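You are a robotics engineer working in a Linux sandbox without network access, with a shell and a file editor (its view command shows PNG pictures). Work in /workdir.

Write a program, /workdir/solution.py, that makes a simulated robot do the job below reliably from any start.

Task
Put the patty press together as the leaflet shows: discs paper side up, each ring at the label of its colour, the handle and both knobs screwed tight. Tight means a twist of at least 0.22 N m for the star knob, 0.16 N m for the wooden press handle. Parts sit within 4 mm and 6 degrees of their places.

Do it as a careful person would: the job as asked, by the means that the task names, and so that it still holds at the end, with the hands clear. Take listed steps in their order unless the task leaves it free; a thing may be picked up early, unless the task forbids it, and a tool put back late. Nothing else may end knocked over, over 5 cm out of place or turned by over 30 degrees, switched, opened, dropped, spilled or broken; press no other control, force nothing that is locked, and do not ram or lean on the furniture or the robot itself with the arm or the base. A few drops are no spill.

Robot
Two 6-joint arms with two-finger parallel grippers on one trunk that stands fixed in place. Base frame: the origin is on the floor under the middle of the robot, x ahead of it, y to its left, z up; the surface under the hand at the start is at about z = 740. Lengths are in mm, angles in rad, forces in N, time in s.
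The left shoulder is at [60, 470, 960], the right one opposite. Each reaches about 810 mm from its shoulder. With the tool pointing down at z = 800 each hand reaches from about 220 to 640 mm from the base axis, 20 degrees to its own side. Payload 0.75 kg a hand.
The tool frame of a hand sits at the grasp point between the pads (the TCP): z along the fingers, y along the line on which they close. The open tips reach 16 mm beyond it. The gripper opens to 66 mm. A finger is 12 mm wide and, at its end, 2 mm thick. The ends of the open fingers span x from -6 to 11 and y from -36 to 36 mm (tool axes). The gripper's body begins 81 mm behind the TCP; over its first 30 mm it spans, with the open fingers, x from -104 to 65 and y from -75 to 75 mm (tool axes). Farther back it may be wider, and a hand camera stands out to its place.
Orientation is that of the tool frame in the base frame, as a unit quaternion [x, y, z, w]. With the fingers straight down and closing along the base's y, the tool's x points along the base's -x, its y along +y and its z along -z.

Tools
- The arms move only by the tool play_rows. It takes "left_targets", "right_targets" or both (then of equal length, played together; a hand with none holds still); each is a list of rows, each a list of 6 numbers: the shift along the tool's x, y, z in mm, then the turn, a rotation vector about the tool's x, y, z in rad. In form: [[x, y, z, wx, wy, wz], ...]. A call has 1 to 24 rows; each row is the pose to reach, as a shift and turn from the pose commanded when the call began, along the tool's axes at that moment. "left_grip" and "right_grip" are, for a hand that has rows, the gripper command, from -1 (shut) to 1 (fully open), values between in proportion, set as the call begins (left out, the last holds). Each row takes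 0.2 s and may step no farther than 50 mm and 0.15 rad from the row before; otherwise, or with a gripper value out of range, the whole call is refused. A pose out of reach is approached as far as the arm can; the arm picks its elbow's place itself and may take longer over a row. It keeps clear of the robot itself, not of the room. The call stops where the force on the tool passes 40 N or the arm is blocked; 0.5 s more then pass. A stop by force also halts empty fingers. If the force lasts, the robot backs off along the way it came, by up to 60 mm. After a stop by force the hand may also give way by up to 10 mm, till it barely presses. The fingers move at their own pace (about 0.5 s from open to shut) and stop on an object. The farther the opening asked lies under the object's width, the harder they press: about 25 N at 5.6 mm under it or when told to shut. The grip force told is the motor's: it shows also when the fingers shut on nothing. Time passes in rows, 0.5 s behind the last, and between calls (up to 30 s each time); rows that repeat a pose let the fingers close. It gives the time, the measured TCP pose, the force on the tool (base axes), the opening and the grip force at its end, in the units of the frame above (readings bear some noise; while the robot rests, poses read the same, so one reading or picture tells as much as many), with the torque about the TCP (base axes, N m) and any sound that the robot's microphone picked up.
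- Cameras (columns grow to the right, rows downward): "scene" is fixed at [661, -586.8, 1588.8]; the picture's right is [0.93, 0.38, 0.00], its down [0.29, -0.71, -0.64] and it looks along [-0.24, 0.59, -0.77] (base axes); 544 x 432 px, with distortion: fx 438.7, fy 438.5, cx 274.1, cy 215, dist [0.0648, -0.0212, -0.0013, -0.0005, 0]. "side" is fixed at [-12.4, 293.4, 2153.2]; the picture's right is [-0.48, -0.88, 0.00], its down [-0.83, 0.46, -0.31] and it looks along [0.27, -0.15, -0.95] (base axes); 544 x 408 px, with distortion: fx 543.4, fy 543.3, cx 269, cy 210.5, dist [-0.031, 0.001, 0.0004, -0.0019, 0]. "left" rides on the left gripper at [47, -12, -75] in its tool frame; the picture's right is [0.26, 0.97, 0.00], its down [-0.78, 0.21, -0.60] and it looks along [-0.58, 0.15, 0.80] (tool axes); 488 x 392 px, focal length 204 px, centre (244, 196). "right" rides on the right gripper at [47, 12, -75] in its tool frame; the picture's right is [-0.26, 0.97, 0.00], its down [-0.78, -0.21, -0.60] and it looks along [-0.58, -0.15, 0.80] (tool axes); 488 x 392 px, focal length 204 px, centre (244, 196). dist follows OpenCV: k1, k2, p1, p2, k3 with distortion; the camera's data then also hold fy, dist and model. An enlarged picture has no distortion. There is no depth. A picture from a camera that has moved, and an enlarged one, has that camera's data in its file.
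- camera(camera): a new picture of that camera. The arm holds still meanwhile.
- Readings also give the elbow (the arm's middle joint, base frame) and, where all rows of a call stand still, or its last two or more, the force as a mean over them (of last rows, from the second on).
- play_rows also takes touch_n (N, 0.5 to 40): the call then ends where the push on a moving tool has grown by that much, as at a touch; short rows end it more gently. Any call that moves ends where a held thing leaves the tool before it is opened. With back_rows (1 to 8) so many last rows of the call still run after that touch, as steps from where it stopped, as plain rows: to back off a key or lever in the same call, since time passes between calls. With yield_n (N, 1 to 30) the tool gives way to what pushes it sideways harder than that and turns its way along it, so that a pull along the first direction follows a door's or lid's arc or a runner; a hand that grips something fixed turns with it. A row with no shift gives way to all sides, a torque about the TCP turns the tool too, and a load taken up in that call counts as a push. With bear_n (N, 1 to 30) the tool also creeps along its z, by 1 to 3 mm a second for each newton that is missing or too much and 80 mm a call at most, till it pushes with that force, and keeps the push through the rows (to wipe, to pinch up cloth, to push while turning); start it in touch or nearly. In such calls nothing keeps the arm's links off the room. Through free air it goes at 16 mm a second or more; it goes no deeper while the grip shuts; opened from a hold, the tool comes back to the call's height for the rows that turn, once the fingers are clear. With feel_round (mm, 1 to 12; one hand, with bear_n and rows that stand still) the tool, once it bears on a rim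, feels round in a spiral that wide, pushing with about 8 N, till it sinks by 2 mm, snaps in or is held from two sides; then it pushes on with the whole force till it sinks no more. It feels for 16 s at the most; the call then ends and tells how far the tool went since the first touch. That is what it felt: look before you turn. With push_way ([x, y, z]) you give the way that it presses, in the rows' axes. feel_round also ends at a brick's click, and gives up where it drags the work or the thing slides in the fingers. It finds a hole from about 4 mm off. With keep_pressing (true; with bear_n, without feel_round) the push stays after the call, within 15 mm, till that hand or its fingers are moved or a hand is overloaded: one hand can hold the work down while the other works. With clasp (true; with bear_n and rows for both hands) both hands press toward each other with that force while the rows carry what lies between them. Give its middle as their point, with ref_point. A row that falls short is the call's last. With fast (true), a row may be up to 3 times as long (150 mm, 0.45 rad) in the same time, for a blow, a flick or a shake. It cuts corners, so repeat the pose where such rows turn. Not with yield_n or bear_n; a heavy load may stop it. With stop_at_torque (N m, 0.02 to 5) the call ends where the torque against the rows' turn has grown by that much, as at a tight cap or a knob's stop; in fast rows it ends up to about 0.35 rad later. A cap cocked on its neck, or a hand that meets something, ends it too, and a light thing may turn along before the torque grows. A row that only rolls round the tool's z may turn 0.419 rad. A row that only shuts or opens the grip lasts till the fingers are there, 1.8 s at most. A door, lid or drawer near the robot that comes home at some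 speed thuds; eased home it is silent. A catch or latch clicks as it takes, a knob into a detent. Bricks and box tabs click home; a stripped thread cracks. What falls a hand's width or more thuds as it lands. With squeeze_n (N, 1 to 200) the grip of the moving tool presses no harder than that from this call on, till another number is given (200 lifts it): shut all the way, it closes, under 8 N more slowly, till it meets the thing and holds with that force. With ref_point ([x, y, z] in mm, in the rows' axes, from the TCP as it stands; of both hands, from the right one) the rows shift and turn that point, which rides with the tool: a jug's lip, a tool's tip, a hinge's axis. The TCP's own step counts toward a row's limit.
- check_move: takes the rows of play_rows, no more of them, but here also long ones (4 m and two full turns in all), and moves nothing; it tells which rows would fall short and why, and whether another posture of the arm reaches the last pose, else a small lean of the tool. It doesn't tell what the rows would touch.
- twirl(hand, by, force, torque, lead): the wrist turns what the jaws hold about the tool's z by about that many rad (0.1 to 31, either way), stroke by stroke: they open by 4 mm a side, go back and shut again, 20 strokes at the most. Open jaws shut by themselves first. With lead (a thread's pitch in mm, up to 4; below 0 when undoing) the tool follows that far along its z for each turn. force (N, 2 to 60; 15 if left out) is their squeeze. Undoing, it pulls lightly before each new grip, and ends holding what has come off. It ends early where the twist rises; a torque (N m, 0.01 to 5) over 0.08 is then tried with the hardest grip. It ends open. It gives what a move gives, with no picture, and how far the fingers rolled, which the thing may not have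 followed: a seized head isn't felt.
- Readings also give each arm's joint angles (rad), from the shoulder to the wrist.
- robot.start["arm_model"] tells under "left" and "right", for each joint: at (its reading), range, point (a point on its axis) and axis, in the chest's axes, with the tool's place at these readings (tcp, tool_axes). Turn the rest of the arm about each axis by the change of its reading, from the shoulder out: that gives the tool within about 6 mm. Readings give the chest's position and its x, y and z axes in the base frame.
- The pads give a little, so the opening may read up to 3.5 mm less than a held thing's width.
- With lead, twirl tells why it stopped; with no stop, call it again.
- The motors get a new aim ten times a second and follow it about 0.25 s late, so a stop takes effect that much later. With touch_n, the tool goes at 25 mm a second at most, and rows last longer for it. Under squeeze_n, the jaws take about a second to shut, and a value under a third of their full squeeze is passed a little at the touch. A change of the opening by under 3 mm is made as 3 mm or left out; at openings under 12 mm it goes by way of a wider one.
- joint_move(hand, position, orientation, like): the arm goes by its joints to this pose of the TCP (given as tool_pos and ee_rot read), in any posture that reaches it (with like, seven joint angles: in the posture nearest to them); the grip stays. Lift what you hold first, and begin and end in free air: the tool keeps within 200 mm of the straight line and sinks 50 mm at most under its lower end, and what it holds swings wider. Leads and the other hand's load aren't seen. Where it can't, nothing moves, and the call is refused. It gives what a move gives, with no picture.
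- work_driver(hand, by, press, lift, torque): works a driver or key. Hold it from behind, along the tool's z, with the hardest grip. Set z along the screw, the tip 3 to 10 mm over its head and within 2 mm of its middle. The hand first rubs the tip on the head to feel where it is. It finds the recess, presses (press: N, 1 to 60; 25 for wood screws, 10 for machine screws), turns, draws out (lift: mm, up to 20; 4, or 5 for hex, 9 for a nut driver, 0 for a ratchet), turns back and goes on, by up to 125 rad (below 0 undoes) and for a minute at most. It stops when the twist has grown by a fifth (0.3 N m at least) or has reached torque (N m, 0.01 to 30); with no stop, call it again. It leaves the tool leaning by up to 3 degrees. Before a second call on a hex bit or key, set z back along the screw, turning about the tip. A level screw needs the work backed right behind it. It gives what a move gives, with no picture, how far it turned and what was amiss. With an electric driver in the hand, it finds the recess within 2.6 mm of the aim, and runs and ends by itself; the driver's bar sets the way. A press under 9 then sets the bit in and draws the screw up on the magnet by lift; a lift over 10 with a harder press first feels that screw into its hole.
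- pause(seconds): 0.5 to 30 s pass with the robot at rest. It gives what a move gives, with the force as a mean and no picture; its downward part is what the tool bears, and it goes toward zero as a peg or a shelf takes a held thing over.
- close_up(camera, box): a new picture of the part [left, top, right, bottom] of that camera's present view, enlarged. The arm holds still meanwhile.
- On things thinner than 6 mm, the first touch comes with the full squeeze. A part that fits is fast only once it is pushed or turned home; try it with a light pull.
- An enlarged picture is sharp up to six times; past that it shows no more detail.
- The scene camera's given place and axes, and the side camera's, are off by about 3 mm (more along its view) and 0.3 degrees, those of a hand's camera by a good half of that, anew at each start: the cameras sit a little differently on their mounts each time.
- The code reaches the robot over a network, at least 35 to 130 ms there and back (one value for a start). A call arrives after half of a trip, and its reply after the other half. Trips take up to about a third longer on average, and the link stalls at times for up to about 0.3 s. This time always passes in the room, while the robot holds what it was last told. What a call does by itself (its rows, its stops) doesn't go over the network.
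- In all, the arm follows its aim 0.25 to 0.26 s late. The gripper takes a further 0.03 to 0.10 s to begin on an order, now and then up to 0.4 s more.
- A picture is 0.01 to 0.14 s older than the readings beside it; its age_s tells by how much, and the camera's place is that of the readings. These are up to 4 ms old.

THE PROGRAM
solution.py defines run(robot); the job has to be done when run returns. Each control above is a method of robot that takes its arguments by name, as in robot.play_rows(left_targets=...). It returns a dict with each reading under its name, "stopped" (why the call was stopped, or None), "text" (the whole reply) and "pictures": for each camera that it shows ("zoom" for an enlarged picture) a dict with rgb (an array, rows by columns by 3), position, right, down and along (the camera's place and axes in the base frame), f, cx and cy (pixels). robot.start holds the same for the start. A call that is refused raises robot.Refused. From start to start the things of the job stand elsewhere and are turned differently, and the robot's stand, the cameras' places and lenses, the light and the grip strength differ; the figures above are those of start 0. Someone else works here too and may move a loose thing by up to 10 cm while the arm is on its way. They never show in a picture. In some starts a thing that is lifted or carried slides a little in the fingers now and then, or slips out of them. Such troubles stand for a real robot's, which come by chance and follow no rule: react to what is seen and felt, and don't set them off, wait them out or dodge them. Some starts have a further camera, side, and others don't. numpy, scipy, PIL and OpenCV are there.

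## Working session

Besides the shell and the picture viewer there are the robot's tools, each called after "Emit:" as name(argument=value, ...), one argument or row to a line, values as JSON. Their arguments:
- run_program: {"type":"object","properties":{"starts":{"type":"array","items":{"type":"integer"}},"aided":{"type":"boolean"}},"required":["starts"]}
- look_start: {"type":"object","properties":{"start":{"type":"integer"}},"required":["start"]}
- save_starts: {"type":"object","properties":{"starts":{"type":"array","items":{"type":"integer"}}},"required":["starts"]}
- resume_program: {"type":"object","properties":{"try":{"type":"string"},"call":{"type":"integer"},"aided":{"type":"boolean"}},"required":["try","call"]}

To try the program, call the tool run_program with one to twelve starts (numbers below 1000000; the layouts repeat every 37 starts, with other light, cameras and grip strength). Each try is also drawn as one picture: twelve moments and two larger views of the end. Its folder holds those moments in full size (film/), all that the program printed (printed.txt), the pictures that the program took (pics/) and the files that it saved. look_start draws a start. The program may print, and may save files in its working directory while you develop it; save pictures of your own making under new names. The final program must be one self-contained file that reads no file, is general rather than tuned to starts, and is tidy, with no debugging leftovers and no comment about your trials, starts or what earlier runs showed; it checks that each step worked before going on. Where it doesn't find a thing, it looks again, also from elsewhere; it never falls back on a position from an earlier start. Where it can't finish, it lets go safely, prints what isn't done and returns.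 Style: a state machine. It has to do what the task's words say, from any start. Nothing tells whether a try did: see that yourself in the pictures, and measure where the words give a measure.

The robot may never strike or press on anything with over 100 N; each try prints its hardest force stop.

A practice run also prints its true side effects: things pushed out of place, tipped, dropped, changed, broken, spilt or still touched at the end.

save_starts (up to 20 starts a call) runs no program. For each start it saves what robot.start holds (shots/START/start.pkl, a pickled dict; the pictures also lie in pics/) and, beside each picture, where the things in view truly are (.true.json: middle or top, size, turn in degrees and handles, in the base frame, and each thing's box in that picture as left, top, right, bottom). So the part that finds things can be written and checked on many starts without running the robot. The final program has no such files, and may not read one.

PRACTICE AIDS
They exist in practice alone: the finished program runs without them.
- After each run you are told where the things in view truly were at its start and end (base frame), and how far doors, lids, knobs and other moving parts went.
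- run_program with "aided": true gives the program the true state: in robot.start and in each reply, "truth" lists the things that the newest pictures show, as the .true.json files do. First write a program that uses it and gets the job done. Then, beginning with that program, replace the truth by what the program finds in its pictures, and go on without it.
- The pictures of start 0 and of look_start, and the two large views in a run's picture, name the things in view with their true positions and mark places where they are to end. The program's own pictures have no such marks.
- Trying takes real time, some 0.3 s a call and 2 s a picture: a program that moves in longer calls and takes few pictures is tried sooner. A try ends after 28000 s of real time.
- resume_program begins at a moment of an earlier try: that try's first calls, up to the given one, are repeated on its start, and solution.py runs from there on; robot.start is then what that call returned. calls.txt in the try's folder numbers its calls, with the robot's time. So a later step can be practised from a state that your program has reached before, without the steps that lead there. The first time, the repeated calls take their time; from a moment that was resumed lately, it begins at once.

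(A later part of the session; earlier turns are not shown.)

```bash
cd /workdir && cat src/d_parts.py src/e_kin.py src/g_find.py
```

```text
# ---------------------------------------------------------------------------
# The parts, the leaflet and the gripper
# ---------------------------------------------------------------------------

TABLE = 740.0
REGION = np.array([(150, -700), (900, 700)])
PLATE, PIN_X, PIN_TOP, POST_X, POST_TOP = 14.0, 78.0, 4.6, 137.0, 100.0
TINTS = {"red": unit(np.array([2.0, -1, -1])), "yellow": unit(np.array([1.0, 0.4, -1.4])),
         "green": unit(np.array([-1.0, 1.4, -0.4]))}
LIGHTER = unit(np.ones(3))
LABEL_X, LABEL_Y = dict(zip(TINTS, (-PIN_X, 0.0, PIN_X))), -44.0


def base_shape():
    """Its origin is on the plate at the middle pin; x runs from the red label to the green one."""
    shape = Shape().box((-159.2, -55, -PLATE), (159.2, 39, 0)).rectangle(-159.2, 159.2, -55, 39, 0, spacing=4)
    for colour, x in LABEL_X.items():
        shape.rectangle(x - 28, x + 28, LABEL_Y - 9.2, LABEL_Y + 9.2, 0, tint=-TINTS[colour], spacing=2.5)
        shape.tube(0, 3.6, 0, PIN_TOP, x).circle(2.6, PIN_TOP, x, 12, weight=0.4).circle(3.6, 0, x, 16, weight=0.4)
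    for x in (-POST_X, POST_X):
        shape.tube(0, 4.9, 0, POST_TOP, x).flank(4.9, 3, 4.9, POST_TOP - 12, x, spacing=3)
        shape.circle(4.9, 0, x, 16, weight=0.5).circle(3.9, POST_TOP, x, 16, weight=0.5)
    return shape


def disc_shape():
    return (Shape().tube(0, 25.2, 0, 7.7).tube(0, 23.9, 0, 9).flank(25.25, 0, 25.25, 7.7)
            .circle(23.5, 9).circle(25.25, 7.7).circle(25.25, 0))


def ring_shape():
    return (Shape().tube(26, 29.5, 1, 25).tube(27, 29.5, 0, 26).flank(29.5, 0, 29.5, 26)
            .circle(29.5, 26).circle(29.5, 0).circle(27, 26).circle(26, 25).circle(26, 1))


def follower_shape():
    return (Shape().tube(0, 25, 0, 8.8).tube(0, 12, 0, 35).tube(0, 11, 0, 36)
            .flank(25.25, 1.2, 25.25, 9).flank(12, 11, 12, 35).circle(25.25, 9).circle(25.25, 1.2)
            .circle(12, 11, count=36).circle(12, 35, count=36).circle(11, 36, count=36))


def sleeve_shape():
    return (Shape().tube(5.65, 11, 0, 45.1).tube(6.65, 11, 0, 46).flank(11, 0, 11, 46).circle(11, 0, count=36)
            .circle(10.95, 46, count=36).circle(6.65, 46, count=36).circle(5.65, 45.1, count=36))


def spring_shape():
    """Six turns of wire, which end on its x axis; the ridges of the top turn and those outside stand out."""
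    turns = np.arange(6 * 14 + 1) / 14
    heights = np.interp(turns, (0, 0.8, 5.2, 6), (1.5, 2.48, 27.52, 28.5))
    shape, path = Shape(), np.array([7.77 * level(2 * math.pi * t) + z * UP for t, z in zip(turns, heights)])
    corners = shape.wire(path, 1.5, -0.13)
    for turn, middle, starts, ends in zip(turns, path, corners, corners[1:]):
        for a, b in zip(starts, ends):
            if turn >= 5 or norm(a[:2]) > 7.2:
                shape.line(a, b, a - middle, 1.0 if turn >= 5 else 3.0, weight=1.0 if turn >= 5 else 0.4)
    shape.rows = [np.vstack(shape.rows)]
    return shape


def far_spring_shape():
    """The spring as it looks where its coils can't be told apart."""
    shape = Shape().tube(7.2, 8.9, 0, 26).flank(9.2, 1, 9.2, 26, weight=0.6).circle(9.2, 1.3, count=24, weight=0.6)
    angle = -(np.arange(36)[:, None] + 0.5) * 10 * DEG
    out = np.hstack([np.cos(angle), np.sin(angle), 0 * angle])
    for radius, z in ((6.1, 28.7), (6.85, 29.8), (8.35, 29.8), (9.1, 28.7)):
        shape.edge(radius * out + (z + 0.5 * angle) * UP, np.cross(UP, out), out)
    return shape


def knob_shape():
    """A lobe lies on its x axis."""
    shape = Shape().tube(0, 16.2, 9, 20.8).tube(0, 13.6, 9, 24).tube(0, 8, 0, 9)
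    angle = np.arange(72)[:, None] * 5 * DEG
    out = np.hstack([np.cos(angle), np.sin(angle), 0 * angle])
    for mean, wave, z in ((14.8, 1.2, 24), (17.6, 1.4, 20.8), (17.6, 1.4, 9)):
        radius = mean + wave * np.cos(6 * angle)
        shape.edge(radius * out + z * UP, unit(radius * np.cross(UP, out) - 6 * wave * np.sin(6 * angle) * out), out)
    return shape


def handle_shape():
    """Its origin is at the narrow end, where the thread is."""
    profile = [(13.12, 0), (13.15, 16.3), (17.17, 26.4), (18.2, 36.5), (16.2, 44.6), (9.0, 48.7)]
    shape = Shape().circle(5.2, 0, count=16).circle(*profile[0], count=36).circle(*profile[-1], count=24, weight=0.15)
    shape.circle(*profile[-2], count=36, weight=0.4).circle(*profile[-3], count=36, weight=0.2)
    for low, high in zip(profile, profile[1:]):
        shape.flank(*low, *high, spacing=1.5)
        radii, heights = np.linspace(low, high, 4).T
        for k in range(3):
            shape.tube(0, radii[k:k + 2].min(), *heights[k:k + 2])
    return shape


def bar_shape():
    """It has a hole for each post, and a stud for the handle."""
    shape = Shape().box((-154.6, -16.6, 0), (154.6, 16.6, 12))
    shape.rectangle(-154.6, 154.6, -16.6, 16.6, 12).rectangle(-155, 155, -17, 17, 0.4, weight=0.5)
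    shape.circle(6.25, 12, -POST_X, 36).circle(6.25, 12, POST_X, 36)
    return shape.tube(0, 3.9, 12, 23).flank(3.9, 12, 3.9, 22.5).circle(3.2, 23.5, count=16).circle(3.9, 12, count=16)


def leaflet_shape():
    """The sheet; its origin is the middle of its lower edge, and x points through it to the back."""
    shape = Shape().box((0, -210, 0), (2, 210, 297))
    for a, b, across in (((-210, 0), (210, 0), -UP), ((-210, 297), (210, 297), UP),
                         ((-210, 0), (-210, 297), -EY), ((210, 0), (210, 297), EY)):
        shape.line((0, *a), (0, *b), across, spacing=8, tint=-unit(np.array([2.0, 1, 0])))
    return shape


def fingertip_shape(width):
    """The edges by which the fingertips stand out in the hand's own camera."""
    shape = Shape()
    for sign in (1, -1):
        near, far, outer, far_root, near_root = (
            (x, sign * (width / 2 + y), z) for x, y, z in
            ((8.3, -0.07, 15.7), (-1.56, -0.07, 15.7), (8.3, 1.65, 15.7), (-11.9, 2.75, -14), (14.2, 14.8, -14)))
        shape.line(near, far, UP - sign * EY, 0.8, tint=LIGHTER).line(near, outer, UP, 0.6, tint=LIGHTER)
        shape.line(far, far_root, -EX - sign * EY, 1.5, tint=LIGHTER)
        shape.line(outer, near_root, EX + sign * EY, 1.5, tint=LIGHTER)
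    return shape


def finger_hulls(width):
    """Corners of the convex pieces of both fingers, in tool axes."""
    blade = [(8.6, -0.3, 16), (8.6, 2, 16), (-1.9, -0.3, 16), (-1.9, 2, 16),
             (-25.5, 6.2, -55), (21, 6, -50), (21.5, 27, -45), (-21, 27, -45), (-25.5, 27, -55)]
    root = [(x, y, z) for y in (5, 27) for x, z in
            ((20, -43), (26, -44), (30, -48), (31, -54), (26, -60), (26, -80), (-22, -80), (-22, -55))]
    return [(np.array(hull, float) + (0, width / 2, 0)) * (1, sign, 1) for hull in (blade, root) for sign in (1, -1)]


def finger_skin(width):
    """Points on the outer faces of the fingers, in tool axes."""
    z = np.r_[15.7:-30:-3.5, -34:-72:-7]
    marks = (-50, -14, 15.7)
    low, high, thick = (np.interp(z, marks, ends) for ends in ((-25, -11.9, -1.6), (28, 14.2, 8.3), (27, 14.8, 1.7)))
    return np.array([(x0 + a * (x1 - x0), sign * (width / 2 + b * y), depth)
                     for depth, x0, x1, y in zip(z, low, high, thick) for sign in (1, -1)
                     for a, b in ((0, 0.3), (0, 1), (0.25, 1), (0.5, 1), (0.75, 1), (1, 1), (1, 0.3))])


POSTS = Shape().tube(0, 4.9, 0, POST_TOP, -POST_X).tube(0, 4.9, 0, POST_TOP, POST_X)
GRIPPER_BODY = (Shape().box((-30, -77, -100), (30, 77, -72)).box((30, -34, -100), (67, 34, -71))
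                .box((-111, -30, -152), (-30, 30, -94)).box((-38, -36, -240), (38, 36, -100)).skin(10.0))
WIDE_F, WIDE_SIZE = 204.1, np.array([488, 392])
BLANK = {"f": WIDE_F, "cx": WIDE_SIZE[0] / 2, "cy": WIDE_SIZE[1] / 2, "rgb": np.zeros((*WIDE_SIZE[::-1], 3), np.uint8)}


def camera_mount(side):
    sign = 1 if side == "left" else -1
    along = unit(np.array([-0.5763, 0.153 * sign, 0.8027]))
    right = unit(np.cross(along, UP) * np.sign(np.cross(along, UP)[1]))
    return pose((47, -12 * sign, -75), np.stack([right, np.cross(along, right), along], 1))


@dataclass(eq=False)
class Kind:
    """A kind of part. Its origin is at its foot, and z is up when it stands as it does in the press."""
    name: str
    shape: Shape
    radius: float
    height: float
    rim: float              # height of the edges that stand out from above
    grip: float             # height at which the pads take it
    width: float            # across the jaws
    looks: tuple            # ranges of brightness, warmth and greenness against the table
    yaws: tuple = (0.0,)    # turns about z that a search has to try
    sure: float = 0.62      # score from which a fit in an enlarged picture is believed
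    floor: float = 0.0      # height of what the fingertips have to stay over
    far: Shape = None       # its shape in wide pictures

    def __post_init__(self):
        self.skin, self.far = self.shape.skin(4.0), self.far or self.shape

    def may_show(self, colours):
        low, high = np.transpose(self.looks)
        return ((low < colours) & (colours < high)).all(-1)

    def fills(self, width):
        """Whether jaws that have shut to a width can have this part between them."""
        return abs(width - self.width) < min(7, 0.6 * self.width)


STEEL = ((-0.6, 1.5), (0.1, 0.52), (-0.12, 0.08))
DISC = Kind("disc", disc_shape(), 25, 9, 9, 5.5, 50, ((-0.1, 0.9), (0.45, 1.2), (-0.12, 0.12)))
RINGS = {colour: Kind(colour + " ring", ring_shape(), 29.5, 26, 26, 17, 59, looks) for colour, looks in (
    ("red", ((-1.4, 0.2), (0.45, 2.2), (-1.2, -0.2))),
    ("yellow", ((-1.1, 0.5), (0.6, 2.2), (0.03, 0.6))),
    ("green", ((-1.4, 0.2), (-0.3, 0.45), (0.14, 0.9))))}
FOLLOWER = Kind("follower", follower_shape(), 25, 36, 9, 26, 24, STEEL)
SLEEVE = Kind("sleeve", sleeve_shape(), 11, 46, 46, 33, 22, ((-1.8, -0.2), (-0.2, 0.35), (-0.1, 0.1)))
BAR = Kind("bar", bar_shape(), 17, 24, 12, 18, 7.8, STEEL, sure=0.75, floor=12)
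HANDLE = Kind("handle", handle_shape(), 18.2, 49, 37, 34, 36, ((-1.2, 0.3), (0.5, 1.5), (-0.25, 0.03)))
SPRING = Kind("spring", spring_shape(), 9.3, 30, 29, 18, 18.5, ((-0.9, 1.0), (0.03, 0.45), (-0.1, 0.08)),
              tuple(np.arange(28) * math.pi / 14), 0.52, far=far_spring_shape())
KNOB = Kind("knob", knob_shape(), 19, 24, 21, 16, 33, ((-1.4, 0.0), (0.0, 0.42), (-0.1, 0.08)),
            tuple(np.arange(0, 60, 12) * DEG), 0.55)
BASE = Kind("base", base_shape(), 0, POST_TOP, 0, 0, 0, STEEL)

# ---------------------------------------------------------------------------
# Arm kinematics
# ---------------------------------------------------------------------------

class Linkage:
    """A six-joint arm with a spherical wrist. Joint angles are those of a right arm."""

    def __init__(self, start, side):
        model = start["arm_model"][side]
        used = [0, 1, 3, 4, 5, 6]
        points = np.array(model["point"], float) + start["chest position"]
        self.signs = np.array([-1, 1, 1, -1, 1, -1] if side == "left" else [1] * 6)
        self.limits = np.sort(np.array(model["range"])[used] * self.signs[:, None], axis=1)
        self.shoulder, upper = points[1], points[3] - points[1]
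        self.upper, self.fore = norm(upper), norm(points[5] - points[3])
        self.hand = norm(np.array(model["tcp"]) + start["chest position"] - points[5])
        self.crook = math.atan2(norm(upper[:2]), upper[2]) - model["at"][1]
        self.used = used

    def angles(self, reading):
        return np.array(reading)[self.used] * self.signs

    def forward(self, q):
        waist = rot(q[0] * UP)
        elbow = self.shoulder + self.upper * waist @ rot((q[1] + self.crook) * EY) @ UP
        R = waist @ rot((q[1] + q[2]) * EY)
        wrist = elbow + self.fore * R[:, 2]
        R = R @ rot(q[3] * UP) @ rot(q[4] * EY) @ rot(q[5] * UP)
        return pose(wrist + self.hand * R[:, 2], R)

    def wrist(self, T):
        return T[:3, 3] - self.hand * T[:3, 2]

    def slopes(self, q):
        """Shift and turn of the tool per turn of each joint."""
        here = self.forward(q)
        return np.stack([change(here, self.forward(q + step)) for step in 1e-5 * np.eye(6)], 1) / 1e-5

    def inverse(self, T):
        """Joint angles with the elbow up and the wrist bent down; out of reach, the arm is straight."""
        reach = self.wrist(T) - self.shoulder
        span = norm(reach)
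        cosine = min(1.0, (span ** 2 - self.upper ** 2 - self.fore ** 2) / (2 * self.upper * self.fore))
        bend = math.acos(cosine)
        lift = (math.atan2(norm(reach[:2]), reach[2]) - self.crook
                - math.atan2(self.fore * math.sin(bend), self.upper + self.fore * cosine))
        waist, elbow = heading(reach), bend + self.crook
        W = (rot(waist * UP) @ rot((lift + elbow) * EY)).T @ T[:3, :3]
        return np.array([waist, lift, elbow, math.atan2(W[1, 2], W[0, 2]),
                         math.acos(np.clip(W[2, 2], -1, 1)), math.atan2(W[2, 1], -W[2, 0])])

    def slack(self, q):
        """How far (rad) a posture is from the joints' ends and from postures that are hard to steer."""
        ends = min((q - self.limits[:, 0]).min(), (self.limits[:, 1] - q).min())
        return min(3 * (ends - 0.008), (q[2] - self.crook - 0.28) * 0.55, (q[4] - 0.1) * 0.75, 1.9 - abs(q[3]))

# ---------------------------------------------------------------------------
# Finding things in pictures
# ---------------------------------------------------------------------------

class Chart:
    """The directions of a picture's edges, laid flat on a level plane."""

    def __init__(self, picture, height, coarse=1.0):
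        eye = picture.place[:3, 3]
        self.cell = coarse * (eye[2] - height) / 190
        reach = 1.7 * (eye[2] - height)
        self.origin = np.maximum(eye[:2] - reach, REGION[0])
        xs, ys = map(np.arange, self.origin, np.minimum(eye[:2] + reach, REGION[1]), [self.cell] * 2)
        pixels = picture.project(np.stack(np.broadcast_arrays(xs, ys[:, None], height), -1))
        flat = picture.sample(pixels, cv2.GaussianBlur(picture.smooth, (0, 0), 0.4 * coarse))
        dx, dy = (cv2.Sobel(flat, cv2.CV_32F, *d, scale=0.125) for d in ((1, 0), (0, 1)))
        share = picture.shows(pixels, 2) / ((dx * dx + dy * dy).sum(2) + 25)
        self.fields = [cv2.GaussianBlur((f.sum(2) * share).astype(np.float32), (0, 0), 0.6)
                       for f in (dx * dx - dy * dy, 2 * dx * dy)]

    def match(self, points, tangents):
        """How well edge points, given from a middle, fit at each cell."""
        cells = np.round(points[:, :2] / self.cell).astype(int)
        half = np.abs(cells).max(0)
        angle = 2 * np.arctan2(tangents[:, 0], -tangents[:, 1])
        score = 0
        for field, part in zip(self.fields, (np.cos(angle), np.sin(angle))):
            kernel = np.zeros(2 * half[::-1] + 1, np.float32)
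            np.add.at(kernel, tuple((cells + half).T[::-1]), part / len(cells))
            score = score + cv2.filter2D(field, -1, kernel, borderType=cv2.BORDER_CONSTANT)
        return score


chart_of = functools.lru_cache(maxsize=12)(Chart)


def guesses(picture, shape, rest, yaws, height, most, coarse, least):
    """Poses, rest shifted and turned by one of yaws, at which the edges near a height seem to be in the picture."""
    eye = apply(inv(rest), rest[:3, 3] + 3000 * UP)
    rows = shape.edges(eye)
    rows = rows[~shape.hides(rows[:, :3], eye) & (np.abs(apply(rest, rows[:, :3])[:, 2] - height) < 5)]
    chart = chart_of(picture, height, coarse)
    poses = [upright((0, 0, 0), yaw) @ rest for yaw in yaws]
    scores = np.array([chart.match(apply(T, rows[:, :3]), rows[:, 3:6] @ T[:3, :3].T) for T in poses])
    best = scores.max(0)
    window = np.ones((2 * round(8 / chart.cell) + 1,) * 2)
    peaks = sorted(np.argwhere((best > least) & (best >= cv2.dilate(best, window))), key=lambda p: -best[tuple(p)])
    return [shifted(poses[scores[:, row, column].argmax()], (*(chart.origin + chart.cell * np.array([column, row])), 0))
            for row, column in peaks[:most]]


def search(pictures, shape, prior, others, reach, yaws=(0.0,), starts=None):
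    """The best fit within about reach pixels of the unenlarged picture; the prior may be off by any of yaws."""
    spun = [prior.T @ upright((0, 0, 0), yaw) for yaw in yaws]
    starts = [prior.T] + sweep(pictures[0], shape, starts or spun, reach * pictures[0].f / WIDE_F, others, 3 + len(yaws) // 2)
    return max((refine(pictures, shape, Fit(min(spun, key=lambda P: apart(P, T)[1]), prior.spread), T, others, 8.0)
                for T in starts), key=lambda fit: fit.count * fit.support)


def colours_in(picture, pixels):
    """Brightness, warmth and greenness against the table's, for an array of rows of pixels."""
    red, green, blue = np.log((picture.sample(pixels) + 4) / picture.table).transpose(2, 0, 1)
    return np.stack([(red + green + blue) / 3, red - blue, green - (red + blue) / 2], -1)


def colours_at(picture, points, shape, T):
    """The colours at a shape's points, as far as they are in view."""
    pixels = picture.project(apply(T, points[~shape.hides(points, apply(inv(T), picture.place[:3, 3]))]))
    pixels = pixels[picture.shows(pixels)]
    return colours_in(picture, pixels[None])[0] if len(pixels) else np.full((1, 3), np.nan)


def is_table(colours, shade=0.55):
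    return (np.abs(colours[..., 1:]) < (0.13, 0.07)).all(-1) & (-shade < colours[..., 0]) & (colours[..., 0] < 0.55)


class Leaflet:
    """The leaflet on its stand, found by votes for its pale margin."""

    SHAPE, SLANT, DEPTH = leaflet_shape(), pose((0, 0, TABLE + 5), rot(29.6 * DEG * EY)), 294
    FRONT = Shape().box((-4, -220, 0), (-4, 220, 305)).skin(4.0)
    SKIN = np.vstack([FRONT, apply(inv(SLANT) @ upright((DEPTH, 0, 0), math.pi) @ SLANT, FRONT)])
    PLACES = np.stack(np.meshgrid(np.arange(440, 800, 8.0), np.arange(-360, 261, 12.0), 0.0), -1).reshape(-1, 3)
    YAWS = np.arange(-21, 22, 3) * DEG

    def __init__(self):
        self.votes, self.pictures, self.T = np.zeros((len(self.YAWS), len(self.PLACES))), [], None

    def take_in(self, picture):
        red, _, blue = np.log(picture.smooth + 4).transpose(2, 0, 1)
        pale = 2 * red - blue
        rows = self.SHAPE.edges(None)[::3]
        for votes, yaw in zip(self.votes, self.YAWS):
            inner, outer = (picture.project(apply(upright((0, 0, 0), yaw) @ self.SLANT, rows[:, :3] + step * rows[:, 6:9])
                                            + self.PLACES[:, None]) for step in (-7, 9))
            rise = np.clip(picture.sample(inner, pale) - picture.sample(outer, pale), -0.35, 0.35)
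            votes += (rise * (picture.shows(inner) & picture.shows(outer))).sum(1)
        self.pictures.append(picture)
        yaw, place = np.unravel_index(self.votes.argmax(), self.votes.shape)
        T = upright(self.PLACES[place], self.YAWS[yaw]) @ self.SLANT
        fit = refine(self.pictures, self.SHAPE, Fit(T, scatter(8, 2, 0.015, 0.04)))
        self.T = fit.T if self.votes.max() > 17 else None

    def covers(self, point):
        if self.T is None:
            return False
        x, y, _ = apply(self.SLANT @ inv(self.T), point)
        return 0 < x < self.DEPTH and abs(y) < 205


class Ground:
    """The outline of the blue table top."""

    CELL = 6.0
    POINTS = np.stack(np.meshgrid(*map(np.arange, *REGION, (CELL, CELL)), TABLE, indexing="ij"), -1)[:, :, 0]

    def __init__(self):
        self.blue, self.outline = np.zeros(self.POINTS.shape[:2], np.uint8), None

    def take_in(self, picture):
        eye, pixels = picture.place[:3, 3], picture.project(self.POINTS)
        near = norm(self.POINTS - eye, axis=-1) < 1.9 * (eye[2] - TABLE)
        self.blue |= near & picture.shows(pixels) & is_table(colours_in(picture, pixels))
        _, labels, stats, _ = cv2.connectedComponentsWithStats(cv2.morphologyEx(self.blue, cv2.MORPH_OPEN, np.ones((4, 4))))
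        areas = np.r_[0, stats[1:, cv2.CC_STAT_AREA]]
        points = self.POINTS[areas[labels] > areas.max() / 6]
        if len(points):
            self.outline = cv2.convexHull(points[:, :2].astype(np.float32))[:, 0]

    def depth(self, point):
        """How far a point lies within the table's edge."""
        return cv2.pointPolygonTest(self.outline, (float(point[0]), float(point[1])), True)
```

```bash
cd /workdir && cat src/f_hand.py
```

```text
# ---------------------------------------------------------------------------
# Calibration: a Kalman filter over both arms' errors and the place of the base
# ---------------------------------------------------------------------------

class Calibration:
    """Each arm has lasting joint offsets, offsets that change with its posture, and an offset of the tool."""

    LASTING = np.array([14, 8, 8, 35, 25, 50]) / 1000
    PASSING = np.array([1.5, 2.5, 2.5, 6, 6, 5]) / 1000
    TOOL = np.array([0.8, 0.8, 0.8, 0.004, 0.004, 0.004])
    FLOOR = scatter(0.12, 0.12, 0.0008, 0.0008)
    ARMS = {"left": slice(0, 18), "right": slice(18, 36)}
    BASE = slice(36, 39)

    def __init__(self):
        arm = np.r_[self.LASTING, self.PASSING, self.TOOL]
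        self.x, self.P = np.zeros(39), np.diag(np.r_[arm, arm, 0, 0, 0] ** 2)

    def offsets(self, side):
        lasting, passing, tool = self.x[self.ARMS[side]].reshape(3, 6)
        return lasting + passing, changed(np.eye(4), tool)

    def travel(self, side, angle):
        """Forgets what holds only near a posture, as the joints turn by angle."""
        keep, renew = np.ones(39), np.zeros(39)
        rows = np.arange(39)[self.ARMS[side]][6:12]
        keep[rows] = math.exp(-angle / 0.8 - 0.01)
        renew[rows] = (1 - keep[rows] ** 2) * self.PASSING ** 2
        self.x, self.P = keep * self.x, self.P * np.outer(keep, keep) + np.diag(renew)

    @property
    def base(self):
        x, y, yaw = self.x[self.BASE]
        return upright((x, y, TABLE + PLATE), yaw)

    def put_base(self, T, side, yaw):
        self.x[self.BASE] = T[0, 3], T[1, 3], heading(T[:, 0])
        self.P[self.BASE], self.P[:, self.BASE] = 0, 0
        self.loosen_base(side, yaw)

    def loosen_base(self, side, yaw):
        self.P[self.BASE, self.BASE] += np.diag(np.square([side, side, yaw]))

    def slopes(self, hand, T, on_base):
        """How the pose at which a hand's camera finds a thing changes with the state."""
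        H = np.zeros((6, 39))
        joints = hand.link.slopes(hand.q + self.offsets(hand.side)[0])
        tool = np.kron(np.eye(2), hand.T[:3, :3])
        H[:, self.ARMS[hand.side]] = -lever(T[:3, 3] - hand.T[:3, 3]) @ np.hstack([joints, joints, tool])
        if on_base:
            H[:, self.BASE] = lever(T[:3, 3] - self.base[:3, 3])[:, [0, 1, 5]]
        return H

    def expect(self, hand, T, own, on_base=False):
        """Where the camera should find a thing at T whose own pose has the covariance own."""
        H = self.slopes(hand, T, on_base)
        return Fit(T, H @ self.P @ H.T + own + self.FLOOR)

    def learn(self, hand, prior, fit, on_base=False):
        """Takes in a fit that was made from an expected pose; returns the thing's pose in the room."""
        seen = inv(hand.T) @ fit.T
        gain = self.P @ self.slopes(hand, prior.T, on_base).T @ np.linalg.inv(prior.spread)
        self.x = self.x + gain @ fit.moved
        kept = np.linalg.inv(np.linalg.inv(prior.spread) + np.linalg.inv(
            np.linalg.inv(np.linalg.inv(fit.spread) - np.linalg.inv(prior.spread) * 0.999) + self.FLOOR))
        self.P = self.P - gain @ (prior.spread - kept) @ gain.T
        return hand.T @ seen


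# ---------------------------------------------------------------------------
# A hand with its camera
# ---------------------------------------------------------------------------

OPEN = 66.0
DOWN = 2.2      # so little above its aim, a tool counts as down


class Trouble(Exception):
    """A step didn't work."""


class Stopped(Trouble):
    """The robot ended a move early."""


class Hand:
    """Moves by joint angles. Each joint sags and sticks within a band of lags, so the commands lead by that much."""

    # The band's middle and half width in mrad, each as a constant and per mm that the joint lifts the tool in a radian.
    SAG = np.array([[0, -4, -4.1, 0, -1, 0], [0, 0.031, 0.009, 0.054, 0.025, 0]]) / 1000
    STICK = np.array([[1.8, 4, 5.4, 2.8, 3.7, 2.6], [0, -0.0175, 0, 0, 0, 0]]) / 1000
    LEAST = np.array([0.6, 1.0, 1.5, 2.0, 2.0, 2.0]) / 1000     # a joint doesn't turn back for less
    STEERING = np.array([1.0, 0, 0, 1.5, 3.0, 3.0])             # shares of the joints in small corrections
    NOISE, ENCODER = np.array([0.15, 0.15, 0.15, 0.002, 0.002, 0.002]), 0.0005

    def __init__(self, robot, side, calibration):
        self.robot, self.side, self.calibration = robot, side, calibration
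        self.link = Linkage(robot.start, side)
        self.mount, self.measured = camera_mount(side), False
        self.q = self.link.angles(robot.start[side + "_joint angles"])
        self.take(robot.start)
        self.command, self.sense = self.q.copy(), np.zeros(6)    # sense: the way that each joint turned last
        self.failures = Counter()                                # of each lean, in the present step

    def take(self, reply):
        read = pose(reply[self.side + "_tool_pos"], Rotation.from_quat(reply[self.side + "_ee_rot"]).as_matrix())
        before, q = self.q, self.link.angles(reply[self.side + "_joint angles"])
        slopes = self.link.slopes(q) / self.NOISE[:, None]
        miss = change(self.link.forward(q), read) / self.NOISE
        self.q = q + np.linalg.solve(slopes.T @ slopes + np.eye(6) / self.ENCODER ** 2, slopes.T @ miss)
        self.calibration.travel(self.side, norm(self.q - before))
        self.width, self.squeeze = reply[self.side + "_gripper_width"], reply[self.side + "_grasp_force"]
        self.force, self.torque = (np.array(reply[self.side + key]) for key in ("_ft_force", "_wrist_torque"))
        self.reply = reply

    def pose_at(self, q):
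        offsets, tool = self.calibration.offsets(self.side)
        return self.link.forward(q + offsets) @ tool

    def angles_for(self, T):
        offsets, tool = self.calibration.offsets(self.side)
        return self.link.inverse(T @ inv(tool)) - offsets

    @property
    def T(self):
        """The true pose of the tool, as far as it is known."""
        return self.pose_at(self.q)

    def lag(self, q, sense):
        weights = np.stack([np.ones(6), self.link.slopes(q)[2]])
        return ((self.SAG + sense * self.STICK) * weights).sum(0)

    def anchor(self, command):
        """Sets the joints' commands outright, which clears the error that rows add up."""
        T = self.link.forward(command)
        try:
            self.take(self.robot.joint_move(hand=self.side, position=T[:3, 3].tolist(),
                                            orientation=Rotation.from_matrix(T[:3, :3]).as_quat().tolist(),
                                            like=list(self.reply[self.side + "_joint angles"])))
            self.command = command
        except self.robot.Refused:
            self.send([command] * 2)

    def relax(self):
        """Puts each joint's command in the middle of its band, so that the tool presses on nothing."""
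        self.sense = np.zeros(6)
        self.anchor(self.q + self.lag(self.q, self.sense))

    def send(self, commands, width=None, **options):
        """Plays commanded joint angles as rows."""
        if width is not None:
            options[self.side + "_grip"] = float(np.clip(2 * width / OPEN - 1, -1, 1))
        steps = []
        for a, b in zip([self.command, *commands], commands):
            parts = (apart(self.link.forward(a), self.link.forward(b)) / (44, 0.135)).max()
            steps += list(np.linspace(a, b, int(parts) + 2)[1:])
        for first in range(0, len(steps), 24):
            back, batch = inv(self.link.forward(self.command)), steps[first:first + 24]
            rows = [change(np.eye(4), back @ self.link.forward(q)).tolist() for q in batch]
            self.take(self.robot.play_rows(**{self.side + "_targets": rows}, **options))
            self.command = batch[-1]
            if stop := self.reply["stopped"]:
                self.relax()
                raise Stopped(stop)

    def commands_for(self, postures):
        """Yields for each posture the commands that lead to it; joints that turn back first take up their slack."""
        at, command = self.q, self.command
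        extra = np.clip(command - at - self.lag(at, self.sense), -0.05, 0.05)
        for q in postures:
            onward = np.sign(q - at) == self.sense
            turns = ~onward & (np.abs(q - at) > self.LEAST)
            self.sense = np.where(turns, np.sign(q - at), self.sense)
            lag = self.lag(q, self.sense) + extra
            slack = [np.where(turns, at + lag, command)] if turns[1:3].any() else []
            at = np.where(onward | turns, q, at)
            command = at + lag
            yield slack + [command]

    def follow(self, postures, **options):
        """Goes through postures in one flowing move; returns the torque on the tool at its end."""
        steps = list(self.commands_for(postures))
        for slack in steps[0][:-1]:     # not as a row: a stop on torque takes its axis from the first row
            self.anchor(slack)
        self.send([commands[-1] for commands in steps + steps[-1:]], **options)
        torque = self.torque
        self.relax()
        return torque

    def step_through(self, postures):
        """Goes through postures that lie close together one by one, which is more exact."""
        for q, commands in zip(postures, self.commands_for(postures)):
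            for command in commands:
                self.anchor(command)
                if self.reply["stopped"] or (command is commands[-1] and apart(self.pose_at(q), self.T)[0] > 18):
                    self.relax()
                    raise Stopped("the hand is held up")

    def line(self, start, end, step=20.0):
        """The postures along a straight line."""
        distance, angle = apart(start, end)
        count = max(1, math.ceil(max(distance / step, angle / 0.08)))
        return [self.angles_for(between(start, end, (k + 1) / count)) for k in range(count)]

    def arc(self, start, end, step=28.0):
        """The postures between two poses as each joint turns evenly."""
        first, last, count = self.angles_for(start), self.angles_for(end), 1
        while True:
            postures = np.linspace(first, last, count + 1)
            poses = [self.link.forward(q) for q in postures]
            if all(d < step and a < step / 280 for d, a in map(apart, poses, poses[1:])):
                return list(postures[1:])
            count += 1 + count // 4

    def glide(self, *stops):
        """Goes along straight lines."""
        self.step_through([q for pair in zip((self.T, *stops), stops) for q in self.line(*pair)])

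    def sweep_to(self, T, **options):
        self.follow(self.arc(self.T, T), **options)

    def rise(self, height):
        self.glide(shifted(self.T, height * UP))

    def circle(self, start, point, angle, sink, step=0.1, **options):
        """Turns from the pose start about the vertical through a point (tool axes) and sinks meanwhile.

        Returns the torque about the vertical at the end.
        """
        count, pivot = math.ceil(abs(angle) / step), apply(start, point)
        return self.follow([self.angles_for(shifted(turned(start, share * angle * UP, pivot), -share * sink * UP))
                            for share in np.arange(1, count + 1) / count], **options)[2]

    def miss(self, T, point):
        """The shift of a point (tool axes) and the turn that the tool lacks to the pose T."""
        return change(self.T @ pose(point), T @ pose(point))

    def steer(self, T, point, drop, yaw_arm=0.0):
        """Goes down by drop and meanwhile brings a point (tool axes) over where it is at the pose T.

        yaw_arm is the distance from the point at which a turn about the vertical matters.
        """
        miss = self.miss(T, point)
        if norm(miss[:2]) > 2.2 or norm(miss[3:5]) > 0.022 or abs(miss[5]) > 0.05:
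            self.step_through([self.angles_for(shifted(T, -(miss[2] + drop) * UP))])
            return
        rows = np.eye(6)[[0, 1, 5]] * np.array([[1], [1], [max(yaw_arm, 10)]])
        slopes = lever(self.T[:3, :3] @ point) @ self.link.slopes(self.q) * self.STEERING
        shares = np.linalg.lstsq(rows @ slopes, rows @ miss * (0.7, 0.7, 0.7 * (yaw_arm > 0)), rcond=None)[0]
        drop = max(drop + slopes[2] @ shares, 0.3 * drop)
        self.step_through([self.angles_for(shifted(self.T, -drop * UP)) + self.STEERING * shares])

    def come_down_to(self, T):
        """Goes to a pose from straight above."""
        self.glide(shifted(T, max(8.0, self.T[2, 3] - T[2, 3] - 10) * UP), T)

    def lower(self, T, point, stride, give=3.5, guided=False, yaw_arm=0.0):
        """Steps down to T till the tool is held up by give; returns how far above T a point (tool axes) ends.

        If guided, the tool keeps to the upright line that it is on. Held up early, it eases off and tries once more.
        """
        for eased in (False, True):
            above, behind = -self.miss(T, point)[2], 0.0
            while above > 0.6 and behind < give:
                drop = min(stride, max(above, 1.5))
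                self.steer(self.T if guided else T, point, drop, yaw_arm)
                before, above = above, -self.miss(T, point)[2]
                short = drop - (before - above)
                behind = behind + short if short > 0.4 * drop else 0.0
            if above < DOWN or eased:
                return above
            self.relax()

    def grip(self, width):
        self.send([self.command] * 4, width)

    def picture(self, data):
        """A picture of this hand's camera, placed in tool axes and with the fingers masked."""
        picture = Picture(data, self.mount)
        for hull in finger_hulls(self.width):
            picture.cover(hull)
        return picture

    def look(self):
        """A wide picture, placed in the room."""
        return self.placed(self.picture(self.robot.camera(camera=self.side)["pictures"][self.side]))

    def look_at(self, points, border=12):
        """An enlarged picture round points, all in tool axes."""
        local = apply(inv(self.mount), points)
        pixels = WIDE_SIZE / 2 + WIDE_F * local[:, :2] / np.maximum(local[:, 2:], 10)
        low, high = np.clip([pixels.min(0) - border, pixels.max(0) + border], 0, WIDE_SIZE)
        half = WIDE_SIZE / 2 * np.clip(((high - low) / WIDE_SIZE).max(), 0.18, 1)
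        middle = np.clip((low + high) / 2, half, WIDE_SIZE - half)
        box = [int(v) for v in np.r_[middle - half, middle + half]]
        return self.picture(self.robot.close_up(camera=self.side, box=box)["pictures"]["zoom"])

    def look_closely(self, kind, T, border=12):
        """An enlarged picture of a part in the room."""
        return self.placed(self.look_at(apply(inv(self.T) @ T, kind.skin), border))

    def placed(self, picture):
        picture.place = self.T @ self.mount
        return picture

    def find_mount(self):
        """Measures where the camera sits, from the open fingertips; False if they aren't made out."""
        shape = fingertip_shape(self.width)
        picture = self.look_at([(x, y, z) for x in (-14, 16) for y in (-44, 44) for z in (0, 16)])
        picture.covered[:] = 0
        prior = Fit(np.eye(4), scatter(1.6, 1.6, 0.003, 0.003))
        starts = sweep(picture, shape, [pose(depth * self.mount[:3, 2]) for depth in (-6, -3, 0, 3, 6)], 24, most=6)
        fit = max((refine([picture], shape, prior, T, reach=8) for T in starts), key=lambda f: f.support, default=prior)
        if fit.support > 0.85:
            self.mount = inv(fit.T) @ self.mount
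        return fit.support > 0.85
```

```bash
cd /workdir && cat src/h_world.py
```

```text
# ---------------------------------------------------------------------------
# What is known of the table
# ---------------------------------------------------------------------------

@dataclass(eq=False)
class Thing:
    """A loose part."""
    kind: Kind
    T: np.ndarray
    merit: float = 1.0          # how well it was seen
    home: np.ndarray = None     # for a part that lies askew on the press, its former pose on the table

    @property
    def middle(self):
        return apply(self.T, (0, 0, self.kind.height / 2))

    @property
    def stands(self):
        return self.T[2, 2] > 0.9

    @property
    def table_pose(self):
        return resting(self) if self.home is None else self.home

    def is_like(self, other):
        return self.kind is other.kind and self.stands == other.stands and norm(self.middle - other.middle) < 15

    def overlaps(self, other):
        a, b = (thing.T @ pose((0, 0, thing.kind.height / 2)) for thing in (self, other))
        spines = [apply(T, np.linspace(-140, 140, 29)[:, None] * EX * (thing.kind is BAR))[:, :2]
                  for T, thing in ((a, self), (b, other))]
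        return norm(spines[0][:, None] - spines[1], axis=2).min() < max(0.8 * (self.kind.radius + other.kind.radius), 22)


def lying(kind):
    """The pose of a part on its side at the origin, for those that can lie."""
    rise = 8.5 * DEG if kind is HANDLE else 0.0
    height = 16.3 if kind is HANDLE else kind.radius
    return pose((0, 0, TABLE + height), rot((math.pi / 2 - rise) * EY)) @ pose((0, 0, -kind.height / 2))


def resting(thing):
    """The nearest pose in which a part rests."""
    kind, T = thing.kind, thing.T
    if thing.home is not None:
        return T
    if thing.stands:
        return upright((*T[:2, 3], TABLE), heading(T[:, 0]))
    return upright((*thing.middle[:2], 0), heading(T[:, 2])) @ lying(kind)


def rests(kind, fallen):
    """Ways in which a part may be met with: pose, turns about the vertical, height of its plainest edges."""
    yaws = {BAR: np.arange(0, 180, 3) * DEG, KNOB: KNOB.yaws}.get(kind, (0.0,))
    standing = (pose((0, 0, TABLE)), yaws, TABLE + kind.rim)
    on_side = (lying(kind), np.arange(0, 360 if kind is HANDLE else 180, 15) * DEG, TABLE + kind.radius)
    if kind is HANDLE:
        return [on_side, standing]
    return [standing, on_side] if fallen and kind in (SLEEVE, SPRING) else [standing]


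def on_table(picture, thing):
    """Whether the picture has the part's colour on it and the bare table round it."""
    kind, T = thing.kind, thing.T
    if not kind.may_show(np.median(colours_at(picture, kind.skin, kind.shape, T), axis=0)):
        return False
    shadow = apply(T, kind.skin)[:, :2]
    ways = np.array([level(angle)[:2] for angle in np.arange(0, 360, 10) * DEG])
    fringe = np.c_[shadow[(shadow @ ways.T).argmax(0)] + 7 * ways, np.full(len(ways), TABLE)]
    if kind is BAR:
        fringe = apply(T, [(x, y, 0) for x in range(-150, 151, 15) for y in (-24, 24)])
    return is_table(colours_at(picture, apply(inv(T), fringe), kind.shape, T)).mean() > 0.42


def sightings(picture, kinds, fallen):
    """The parts of these kinds that a wide picture shows on the table, best first."""
    found = []
    for kind in kinds:
        coarse, score, shown = (2.0, 0.85, 0.25) if kind is BAR else (1.0, 0.75, 0.5)
        for rest, yaws, height in rests(kind, fallen):
            starts = guesses(picture, kind.far, rest, yaws, height, 30, coarse, 0.2)
            for T in [T for T in starts if on_table(picture, Thing(kind, T))][:6]:
                fit = refine([picture], kind.far, Fit(T, scatter(3, 2, 0.01, 0.08)), None, (), 4 * coarse)
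                sharp = picture.f / norm(fit.T[:3, 3] - picture.place[:3, 3])
                thing = Thing(kind, fit.T, fit.score ** 3 * fit.shown * math.sqrt(sharp))
                if fit.score > score and fit.shown > shown and on_table(picture, thing):
                    found.append(thing)
    return sorted(found, key=lambda thing: -thing.merit)


@dataclass(eq=False)
class Slot:
    """A place in the press. Heights are those of the part's foot over the plate."""
    name: str
    kind: Kind
    x: float
    entry: float            # where the part first meets what takes it
    seat: float             # where it ends
    twist: float = 0.0      # N m from which it is tight, if it is screwed
    height: float = None    # where the part is; None while the place is empty
    aside: tuple = (0, 0)   # how far the place lies from its middle, for the play of the bar
    tight: bool = False

    @property
    def filled(self):
        return self.height is not None

    @property
    def done(self):
        return self.filled and (self.tight or not self.twist)


def leaflet_steps():
    pins = [(f"at the {colour} label", x) for colour, x in LABEL_X.items()]
    posts = [("on the red side's post", -POST_X), ("on the green side's post", POST_X)]
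    return ([Slot("disc " + where, DISC, x, PIN_TOP, 0) for where, x in pins]
            + [Slot(kind.name, kind, LABEL_X[colour], 9, 0) for colour, kind in RINGS.items()]
            + [Slot("follower " + where, FOLLOWER, x, 26, 9) for where, x in pins]
            + [Slot("sleeve " + where, SLEEVE, x, POST_TOP, 0) for where, x in posts]
            + [Slot("bar", BAR, 0, POST_TOP, 46), Slot("handle", HANDLE, 0, 70, 57.5, 0.16)]
            + [Slot("spring " + where, SPRING, x, POST_TOP, 58) for where, x in posts]
            + [Slot("knob " + where, KNOB, x, POST_TOP, 88, 0.22) for where, x in posts])


class Room:
    """A map of how high things stand, in several copies that are widened by growing margins."""

    CELL, MARGINS = 2.0, np.array([2, 4, 8, 14, 22])
    STAND_FRONT, STAND_TOP, NEIGHBOURS = 184.0, 840.0, 105.0

    def __init__(self, clouds, outline):
        self.size = ((REGION[1] - REGION[0]) / self.CELL).astype(int)
        heights = np.full(self.size, TABLE, np.float32)
        points = np.vstack(clouds)
        np.maximum.at(heights, self.cells(points), points[:, 2])
        x, y = (low + self.CELL * np.arange(count) for low, count in zip(REGION[0], self.size))
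        heights[x < self.STAND_FRONT] = self.STAND_TOP
        heights[:, (y < outline[:, 1].min() - self.NEIGHBOURS) | (y > outline[:, 1].max() + self.NEIGHBOURS)] = TABLE + 130
        self.maps = np.array([cv2.dilate(heights, cv2.getStructuringElement(cv2.MORPH_ELLIPSE, (m + 1, m + 1)))
                              for m in self.MARGINS.tolist()])

    def cells(self, points):
        return tuple(np.clip(np.round((points[:, :2] - REGION[0]) / self.CELL).astype(int), 0, self.size - 1).T)

    def clearance(self, points, upward=1.0):
        """The widest margin that all points keep: sideways, and by the share `upward` also above things."""
        rows, columns = self.cells(points)
        free = (points[:, 2] >= self.maps[:, rows, columns] + upward * self.MARGINS[:, None]).all(1)
        return int((self.MARGINS * free).max())


class Sight(Enum):
    SEEN = auto()
    HIDDEN = auto()     # too little of the thing's place is in view
    MISSED = auto()     # the place is in view, but the thing isn't


class World:
    def __init__(self, calibration):
        self.calibration, self.leaflet, self.ground = calibration, Leaflet(), Ground()
        self.things, self.slots, self.has_base = [], leaflet_steps(), False
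        self.barred = []        # points of the table that turned out not to be free

    def place_of(self, slot, height=None):
        return self.calibration.base @ pose(np.r_[slot.aside, slot.seat if height is None else height] + slot.x * EX)

    def assembled(self, without=None):
        return [(slot.kind, self.place_of(slot, slot.height)) for slot in self.slots
                if slot.filled and slot is not without]

    def occluders(self, without=None):
        return [(POSTS, self.calibration.base, -0.3)] + [(kind.shape, T, 1.0) for kind, T in self.assembled(without)]

    def wanted(self):
        """The kinds of the parts that aren't in the press yet, one entry for each part."""
        return [slot.kind for slot in self.slots if not slot.filled]

    def missing(self):
        wanted = self.wanted()
        return [kind for kind in dict.fromkeys(wanted) if sum(t.kind is kind for t in self.things) < wanted.count(kind)]

    def room_of(self, solids):
        clouds = [apply(T, kind.skin) for kind, T in [(BASE, self.calibration.base), *solids]]
        return Room(clouds + [apply(self.leaflet.T, Leaflet.SKIN)], self.ground.outline)

    def room(self, without=None):
        return self.room_of(self.assembled() + [(thing.kind, thing.T) for thing in self.things if thing is not without])

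    def later_room(self, kind):
        """The room as it will be at the last step for a kind of part, without the loose parts."""
        last = max(k for k, slot in enumerate(self.slots) if slot.kind is kind)
        return self.room_of([(slot.kind, self.place_of(slot)) for slot in self.slots[:last]])

    def find_base(self, hand, picture):
        """Looks for the base all over a wide picture; True if it is found."""
        fits, back, yaws = [], inv(self.calibration.base), np.arange(0, 360, 4) * DEG
        for guess in guesses(picture, BASE.shape, pose((0, 0, TABLE + PLATE)), yaws, TABLE + PLATE, 8, 2.2, 0.15):
            for T in (guess, guess @ upright((0, -16, 0), math.pi)):
                others = [(shape, T @ back @ place, margin) for shape, place, margin in self.occluders()]
                prior = self.calibration.expect(hand, T, scatter(8, 0.2, 0.001, 0.06))
                fits.append(refine([picture], BASE.shape, prior, None, others, 10))
        best = max(fits, key=lambda fit: fit.support * fit.count, default=None)
        if best is None or best.support < 0.72 or best.count < 100:
            return False
        self.calibration.put_base(best.T, 10, 0.05)
        self.has_base = True
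        return self.track_base(hand, [picture]) is Sight.SEEN

    def track_base(self, hand, pictures, others=()):
        """Corrects the calibration by the base, if the pictures show it near where it is expected."""
        prior = self.calibration.expect(hand, self.calibration.base, scatter(0.01, 0.2, 0.001, 0.0001), True)
        others, camera = self.occluders() + list(others), pictures[0].place
        if np.trace(prior.spread[3:, 3:]) > 0.03 ** 2:
            starts = [turned(prior.T, roll * DEG * camera[:3, 2], camera[:3, 3]) for roll in (-6, -3, 0, 3, 6)]
            fit, least = search(pictures, BASE.shape, prior, others, 30, starts=starts), 50
        else:
            fit = search(pictures, BASE.shape, prior, others, 10)
            least = 8 if apart(prior.T, fit.T)[0] < 2.5 else 20
        if fit.support < (0.7 if fit.count > 80 else 0.88) or fit.count < least:
            return Sight.MISSED if fit.count > 100 * fit.support else Sight.HIDDEN
        self.calibration.learn(hand, prior, fit, True)
        for picture in pictures:
            hand.placed(picture)
        return Sight.SEEN

    def base_in_view(self, hand, tool, load):
        """How many of the base's edge points the camera would see from a pose of the tool."""
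        picture = hand.picture(BLANK)
        picture.place = tool @ hand.mount
        return Outline(picture, BASE.shape, self.calibration.base, self.occluders() + load).weight.sum()

    def track_stud(self, hand, pictures, others):
        """Measures where the bar holds its stud, for the handle."""
        bar, handle = (slot for slot in self.slots if slot.kind in (BAR, HANDLE))
        prior = self.calibration.expect(hand, self.place_of(bar), scatter(0.7, 0.3, 0.003, 0.005), True)
        fit = search(pictures, BAR.shape, prior, self.occluders(bar) + others, 5)
        if fit.score > BAR.sure and fit.count > 40:
            T = self.calibration.learn(hand, prior, fit, True)
            bar.aside = handle.aside = np.clip(apply(inv(self.calibration.base), T[:3, 3])[:2], -2, 2)

    def find_on_press(self, hand, slot):
        """The pose of a slot's part, if an enlarged picture shows it in or near its place."""
        kind, others = slot.kind, self.occluders(slot)
        heights = np.linspace(slot.seat, slot.entry, 2 + int(slot.entry - slot.seat) // 14)
        places = [self.place_of(slot, height) for height in heights]
        picture = hand.placed(hand.look_at(np.vstack([apply(inv(hand.T) @ T, kind.skin) for T in places]), 45))
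        fits = [search([picture], kind.shape, Fit(T, scatter(1.5, 3, 0.02, 0.3)), others, 6, kind.yaws) for T in places]
        best = max(fits, key=lambda fit: fit.support)
        tilts = np.array([(0, 0, 0), (1, 0, 0), (-1, 0, 0), (0, 1, 0), (0, -1, 0)]) * (0.06 if kind is BAR else 0.2)
        for T in sweep(picture, kind.shape, [T @ pose(R=rot(tilt)) for T in places for tilt in tilts],
                       40 * picture.f / WIDE_F, others, 8):
            fit = search([picture], kind.shape, Fit(T, scatter(4, 6, 0.15, 0.3)), others, 4, kind.yaws)
            if fit.support > best.support + 0.08 and fit.count > 50:
                best = fit
        return best.T if best.support > kind.sure and best.count > 25 else None

    def height_in(self, slot, T):
        """The height at which a part at T sits in a slot; None if it doesn't."""
        off = inv(self.place_of(slot)) @ T
        highest = slot.entry - slot.seat - 1 if slot.twist else 3.2
        if norm(off[:2, 3]) > 3.2 or off[2, 3] > highest or off[2, 2] < math.cos(5.5 * DEG):
            return None
        return slot.seat + max(0.0, off[2, 3]) * (slot.twist > 0)

    def mask(self, picture):
        """Masks the press and the leaflet."""
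        base = self.calibration.base
        picture.cover(apply(base, BASE.skin[BASE.skin[:, 2] <= 0]))
        for sign in (-1, 1):
            picture.cover(apply(base, [(sign * POST_X + x, y, z) for x in (-6, 6) for y in (-6, 6) for z in (0, POST_TOP)]))
        for kind, T in self.assembled():
            picture.cover(apply(T, kind.skin))
        if self.leaflet.T is not None:
            picture.cover(apply(self.leaflet.T, Leaflet.SHAPE.edges(None)[:, :3]))

    def may_be(self, thing):
        """Whether there is room on the table for a part where it seems to be."""
        return not self.leaflet.covers(thing.middle) and (
            thing.stands or thing.kind is HANDLE or self.ground.depth(thing.middle) > 4)

    def scan(self, hand, picture, fallen=False):
        """Brings the list of loose parts up to date with a wide picture that the hand has just taken."""
        self.mask(picture)
        self.things = [thing for thing in self.things if not is_gone(picture, thing) and self.may_be(thing)]
        seen, met = list(filter(self.may_be, sightings(picture, dict.fromkeys(self.wanted()), fallen))), []
        for new in seen:
            if any(new.overlaps(thing) for thing in met):
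                continue
            met.append(new)
            known = [thing for thing in self.things if thing.overlaps(new)]
            if len(known) == 1 and known[0].is_like(new):
                if new.merit > 0.8 * known[0].merit:
                    known[0].T, known[0].merit = resting(new), new.merit
                continue
            new = confirmed(hand, new, [rival for rival in seen if rival.overlaps(new)])
            if new is not None:
                self.things = [thing for thing in self.things if not thing.overlaps(new)] + [new]


def is_gone(picture, thing):
    """Whether a picture has the bare table where a part was."""
    if picture.shows(picture.project(apply(thing.T, thing.kind.skin))).mean() < 0.35:
        return False
    colours = colours_at(picture, thing.kind.skin, thing.kind.shape, thing.T)
    return (is_table(colours, 1.0) & ~thing.kind.may_show(colours)).mean() > 0.8


def is_taken(picture, kind, T):
    """Whether a picture has something else than the table where a part is to rest."""
    pixels = picture.project(apply(T, kind.skin) * (1, 1, 0) + TABLE * UP)
    pixels = pixels[picture.shows(pixels)]
    return len(pixels) > 30 and is_table(colours_in(picture, pixels[None]), 1.0).mean() < 0.8


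def confirmed(hand, thing, rivals):
    """The one of some overlapping sightings that an enlarged picture bears out, if any."""
    picture = hand.look_closely(thing.kind, thing.T)
    fits = [(search([picture], rival.kind.shape, Fit(rival.T, scatter(4, 3, 0.015, 0.15)), (), 4, rival.kind.yaws),
             rival) for rival in rivals[:4]]
    fit, best = max(fits, key=lambda pair: pair[0].score * pair[0].shown ** 0.5 / pair[1].kind.sure)
    if fit.score < best.kind.sure:
        return None
    return Thing(best.kind, resting(Thing(best.kind, fit.T)), best.merit)


def between_pads(kind, held):
    """What is known of a held part's pose in tool axes: the pads keep it in their middle."""
    M = lever(-kind.grip * held[:3, 2])
    return Fit(shifted(held, -apply(held, kind.grip * UP)[1] * EY),
               M @ np.diag(np.square([1.2, 0.15 if kind is BAR else 0.6, 1.2, 0.03, 0.03, 0.03])) @ M.T)


def find_slid(picture, kind, held, others):
    """The best fit of a part that may have slid and swung between the pads; all in tool axes."""
    pad, sliding = np.array([2.0, 0, 9]), np.diag(np.square([4, 0.5, 4, 0.02, 0.12, 0.02]))
    swung = [turned(held, angle * DEG * EY, pad) for angle in range(-40, 41, 8)]
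    starts = [shifted(T, depth * UP) for T in swung for depth in (-5, 0, 6)]
    fits = [refine([picture], kind.shape, Fit(T, sliding), None, others, 10)
            for T in sweep(picture, kind.shape, starts, 18 * picture.f / WIDE_F, others, 6)]
    return max(fits, key=lambda fit: fit.count, default=Fit(held, sliding))
```

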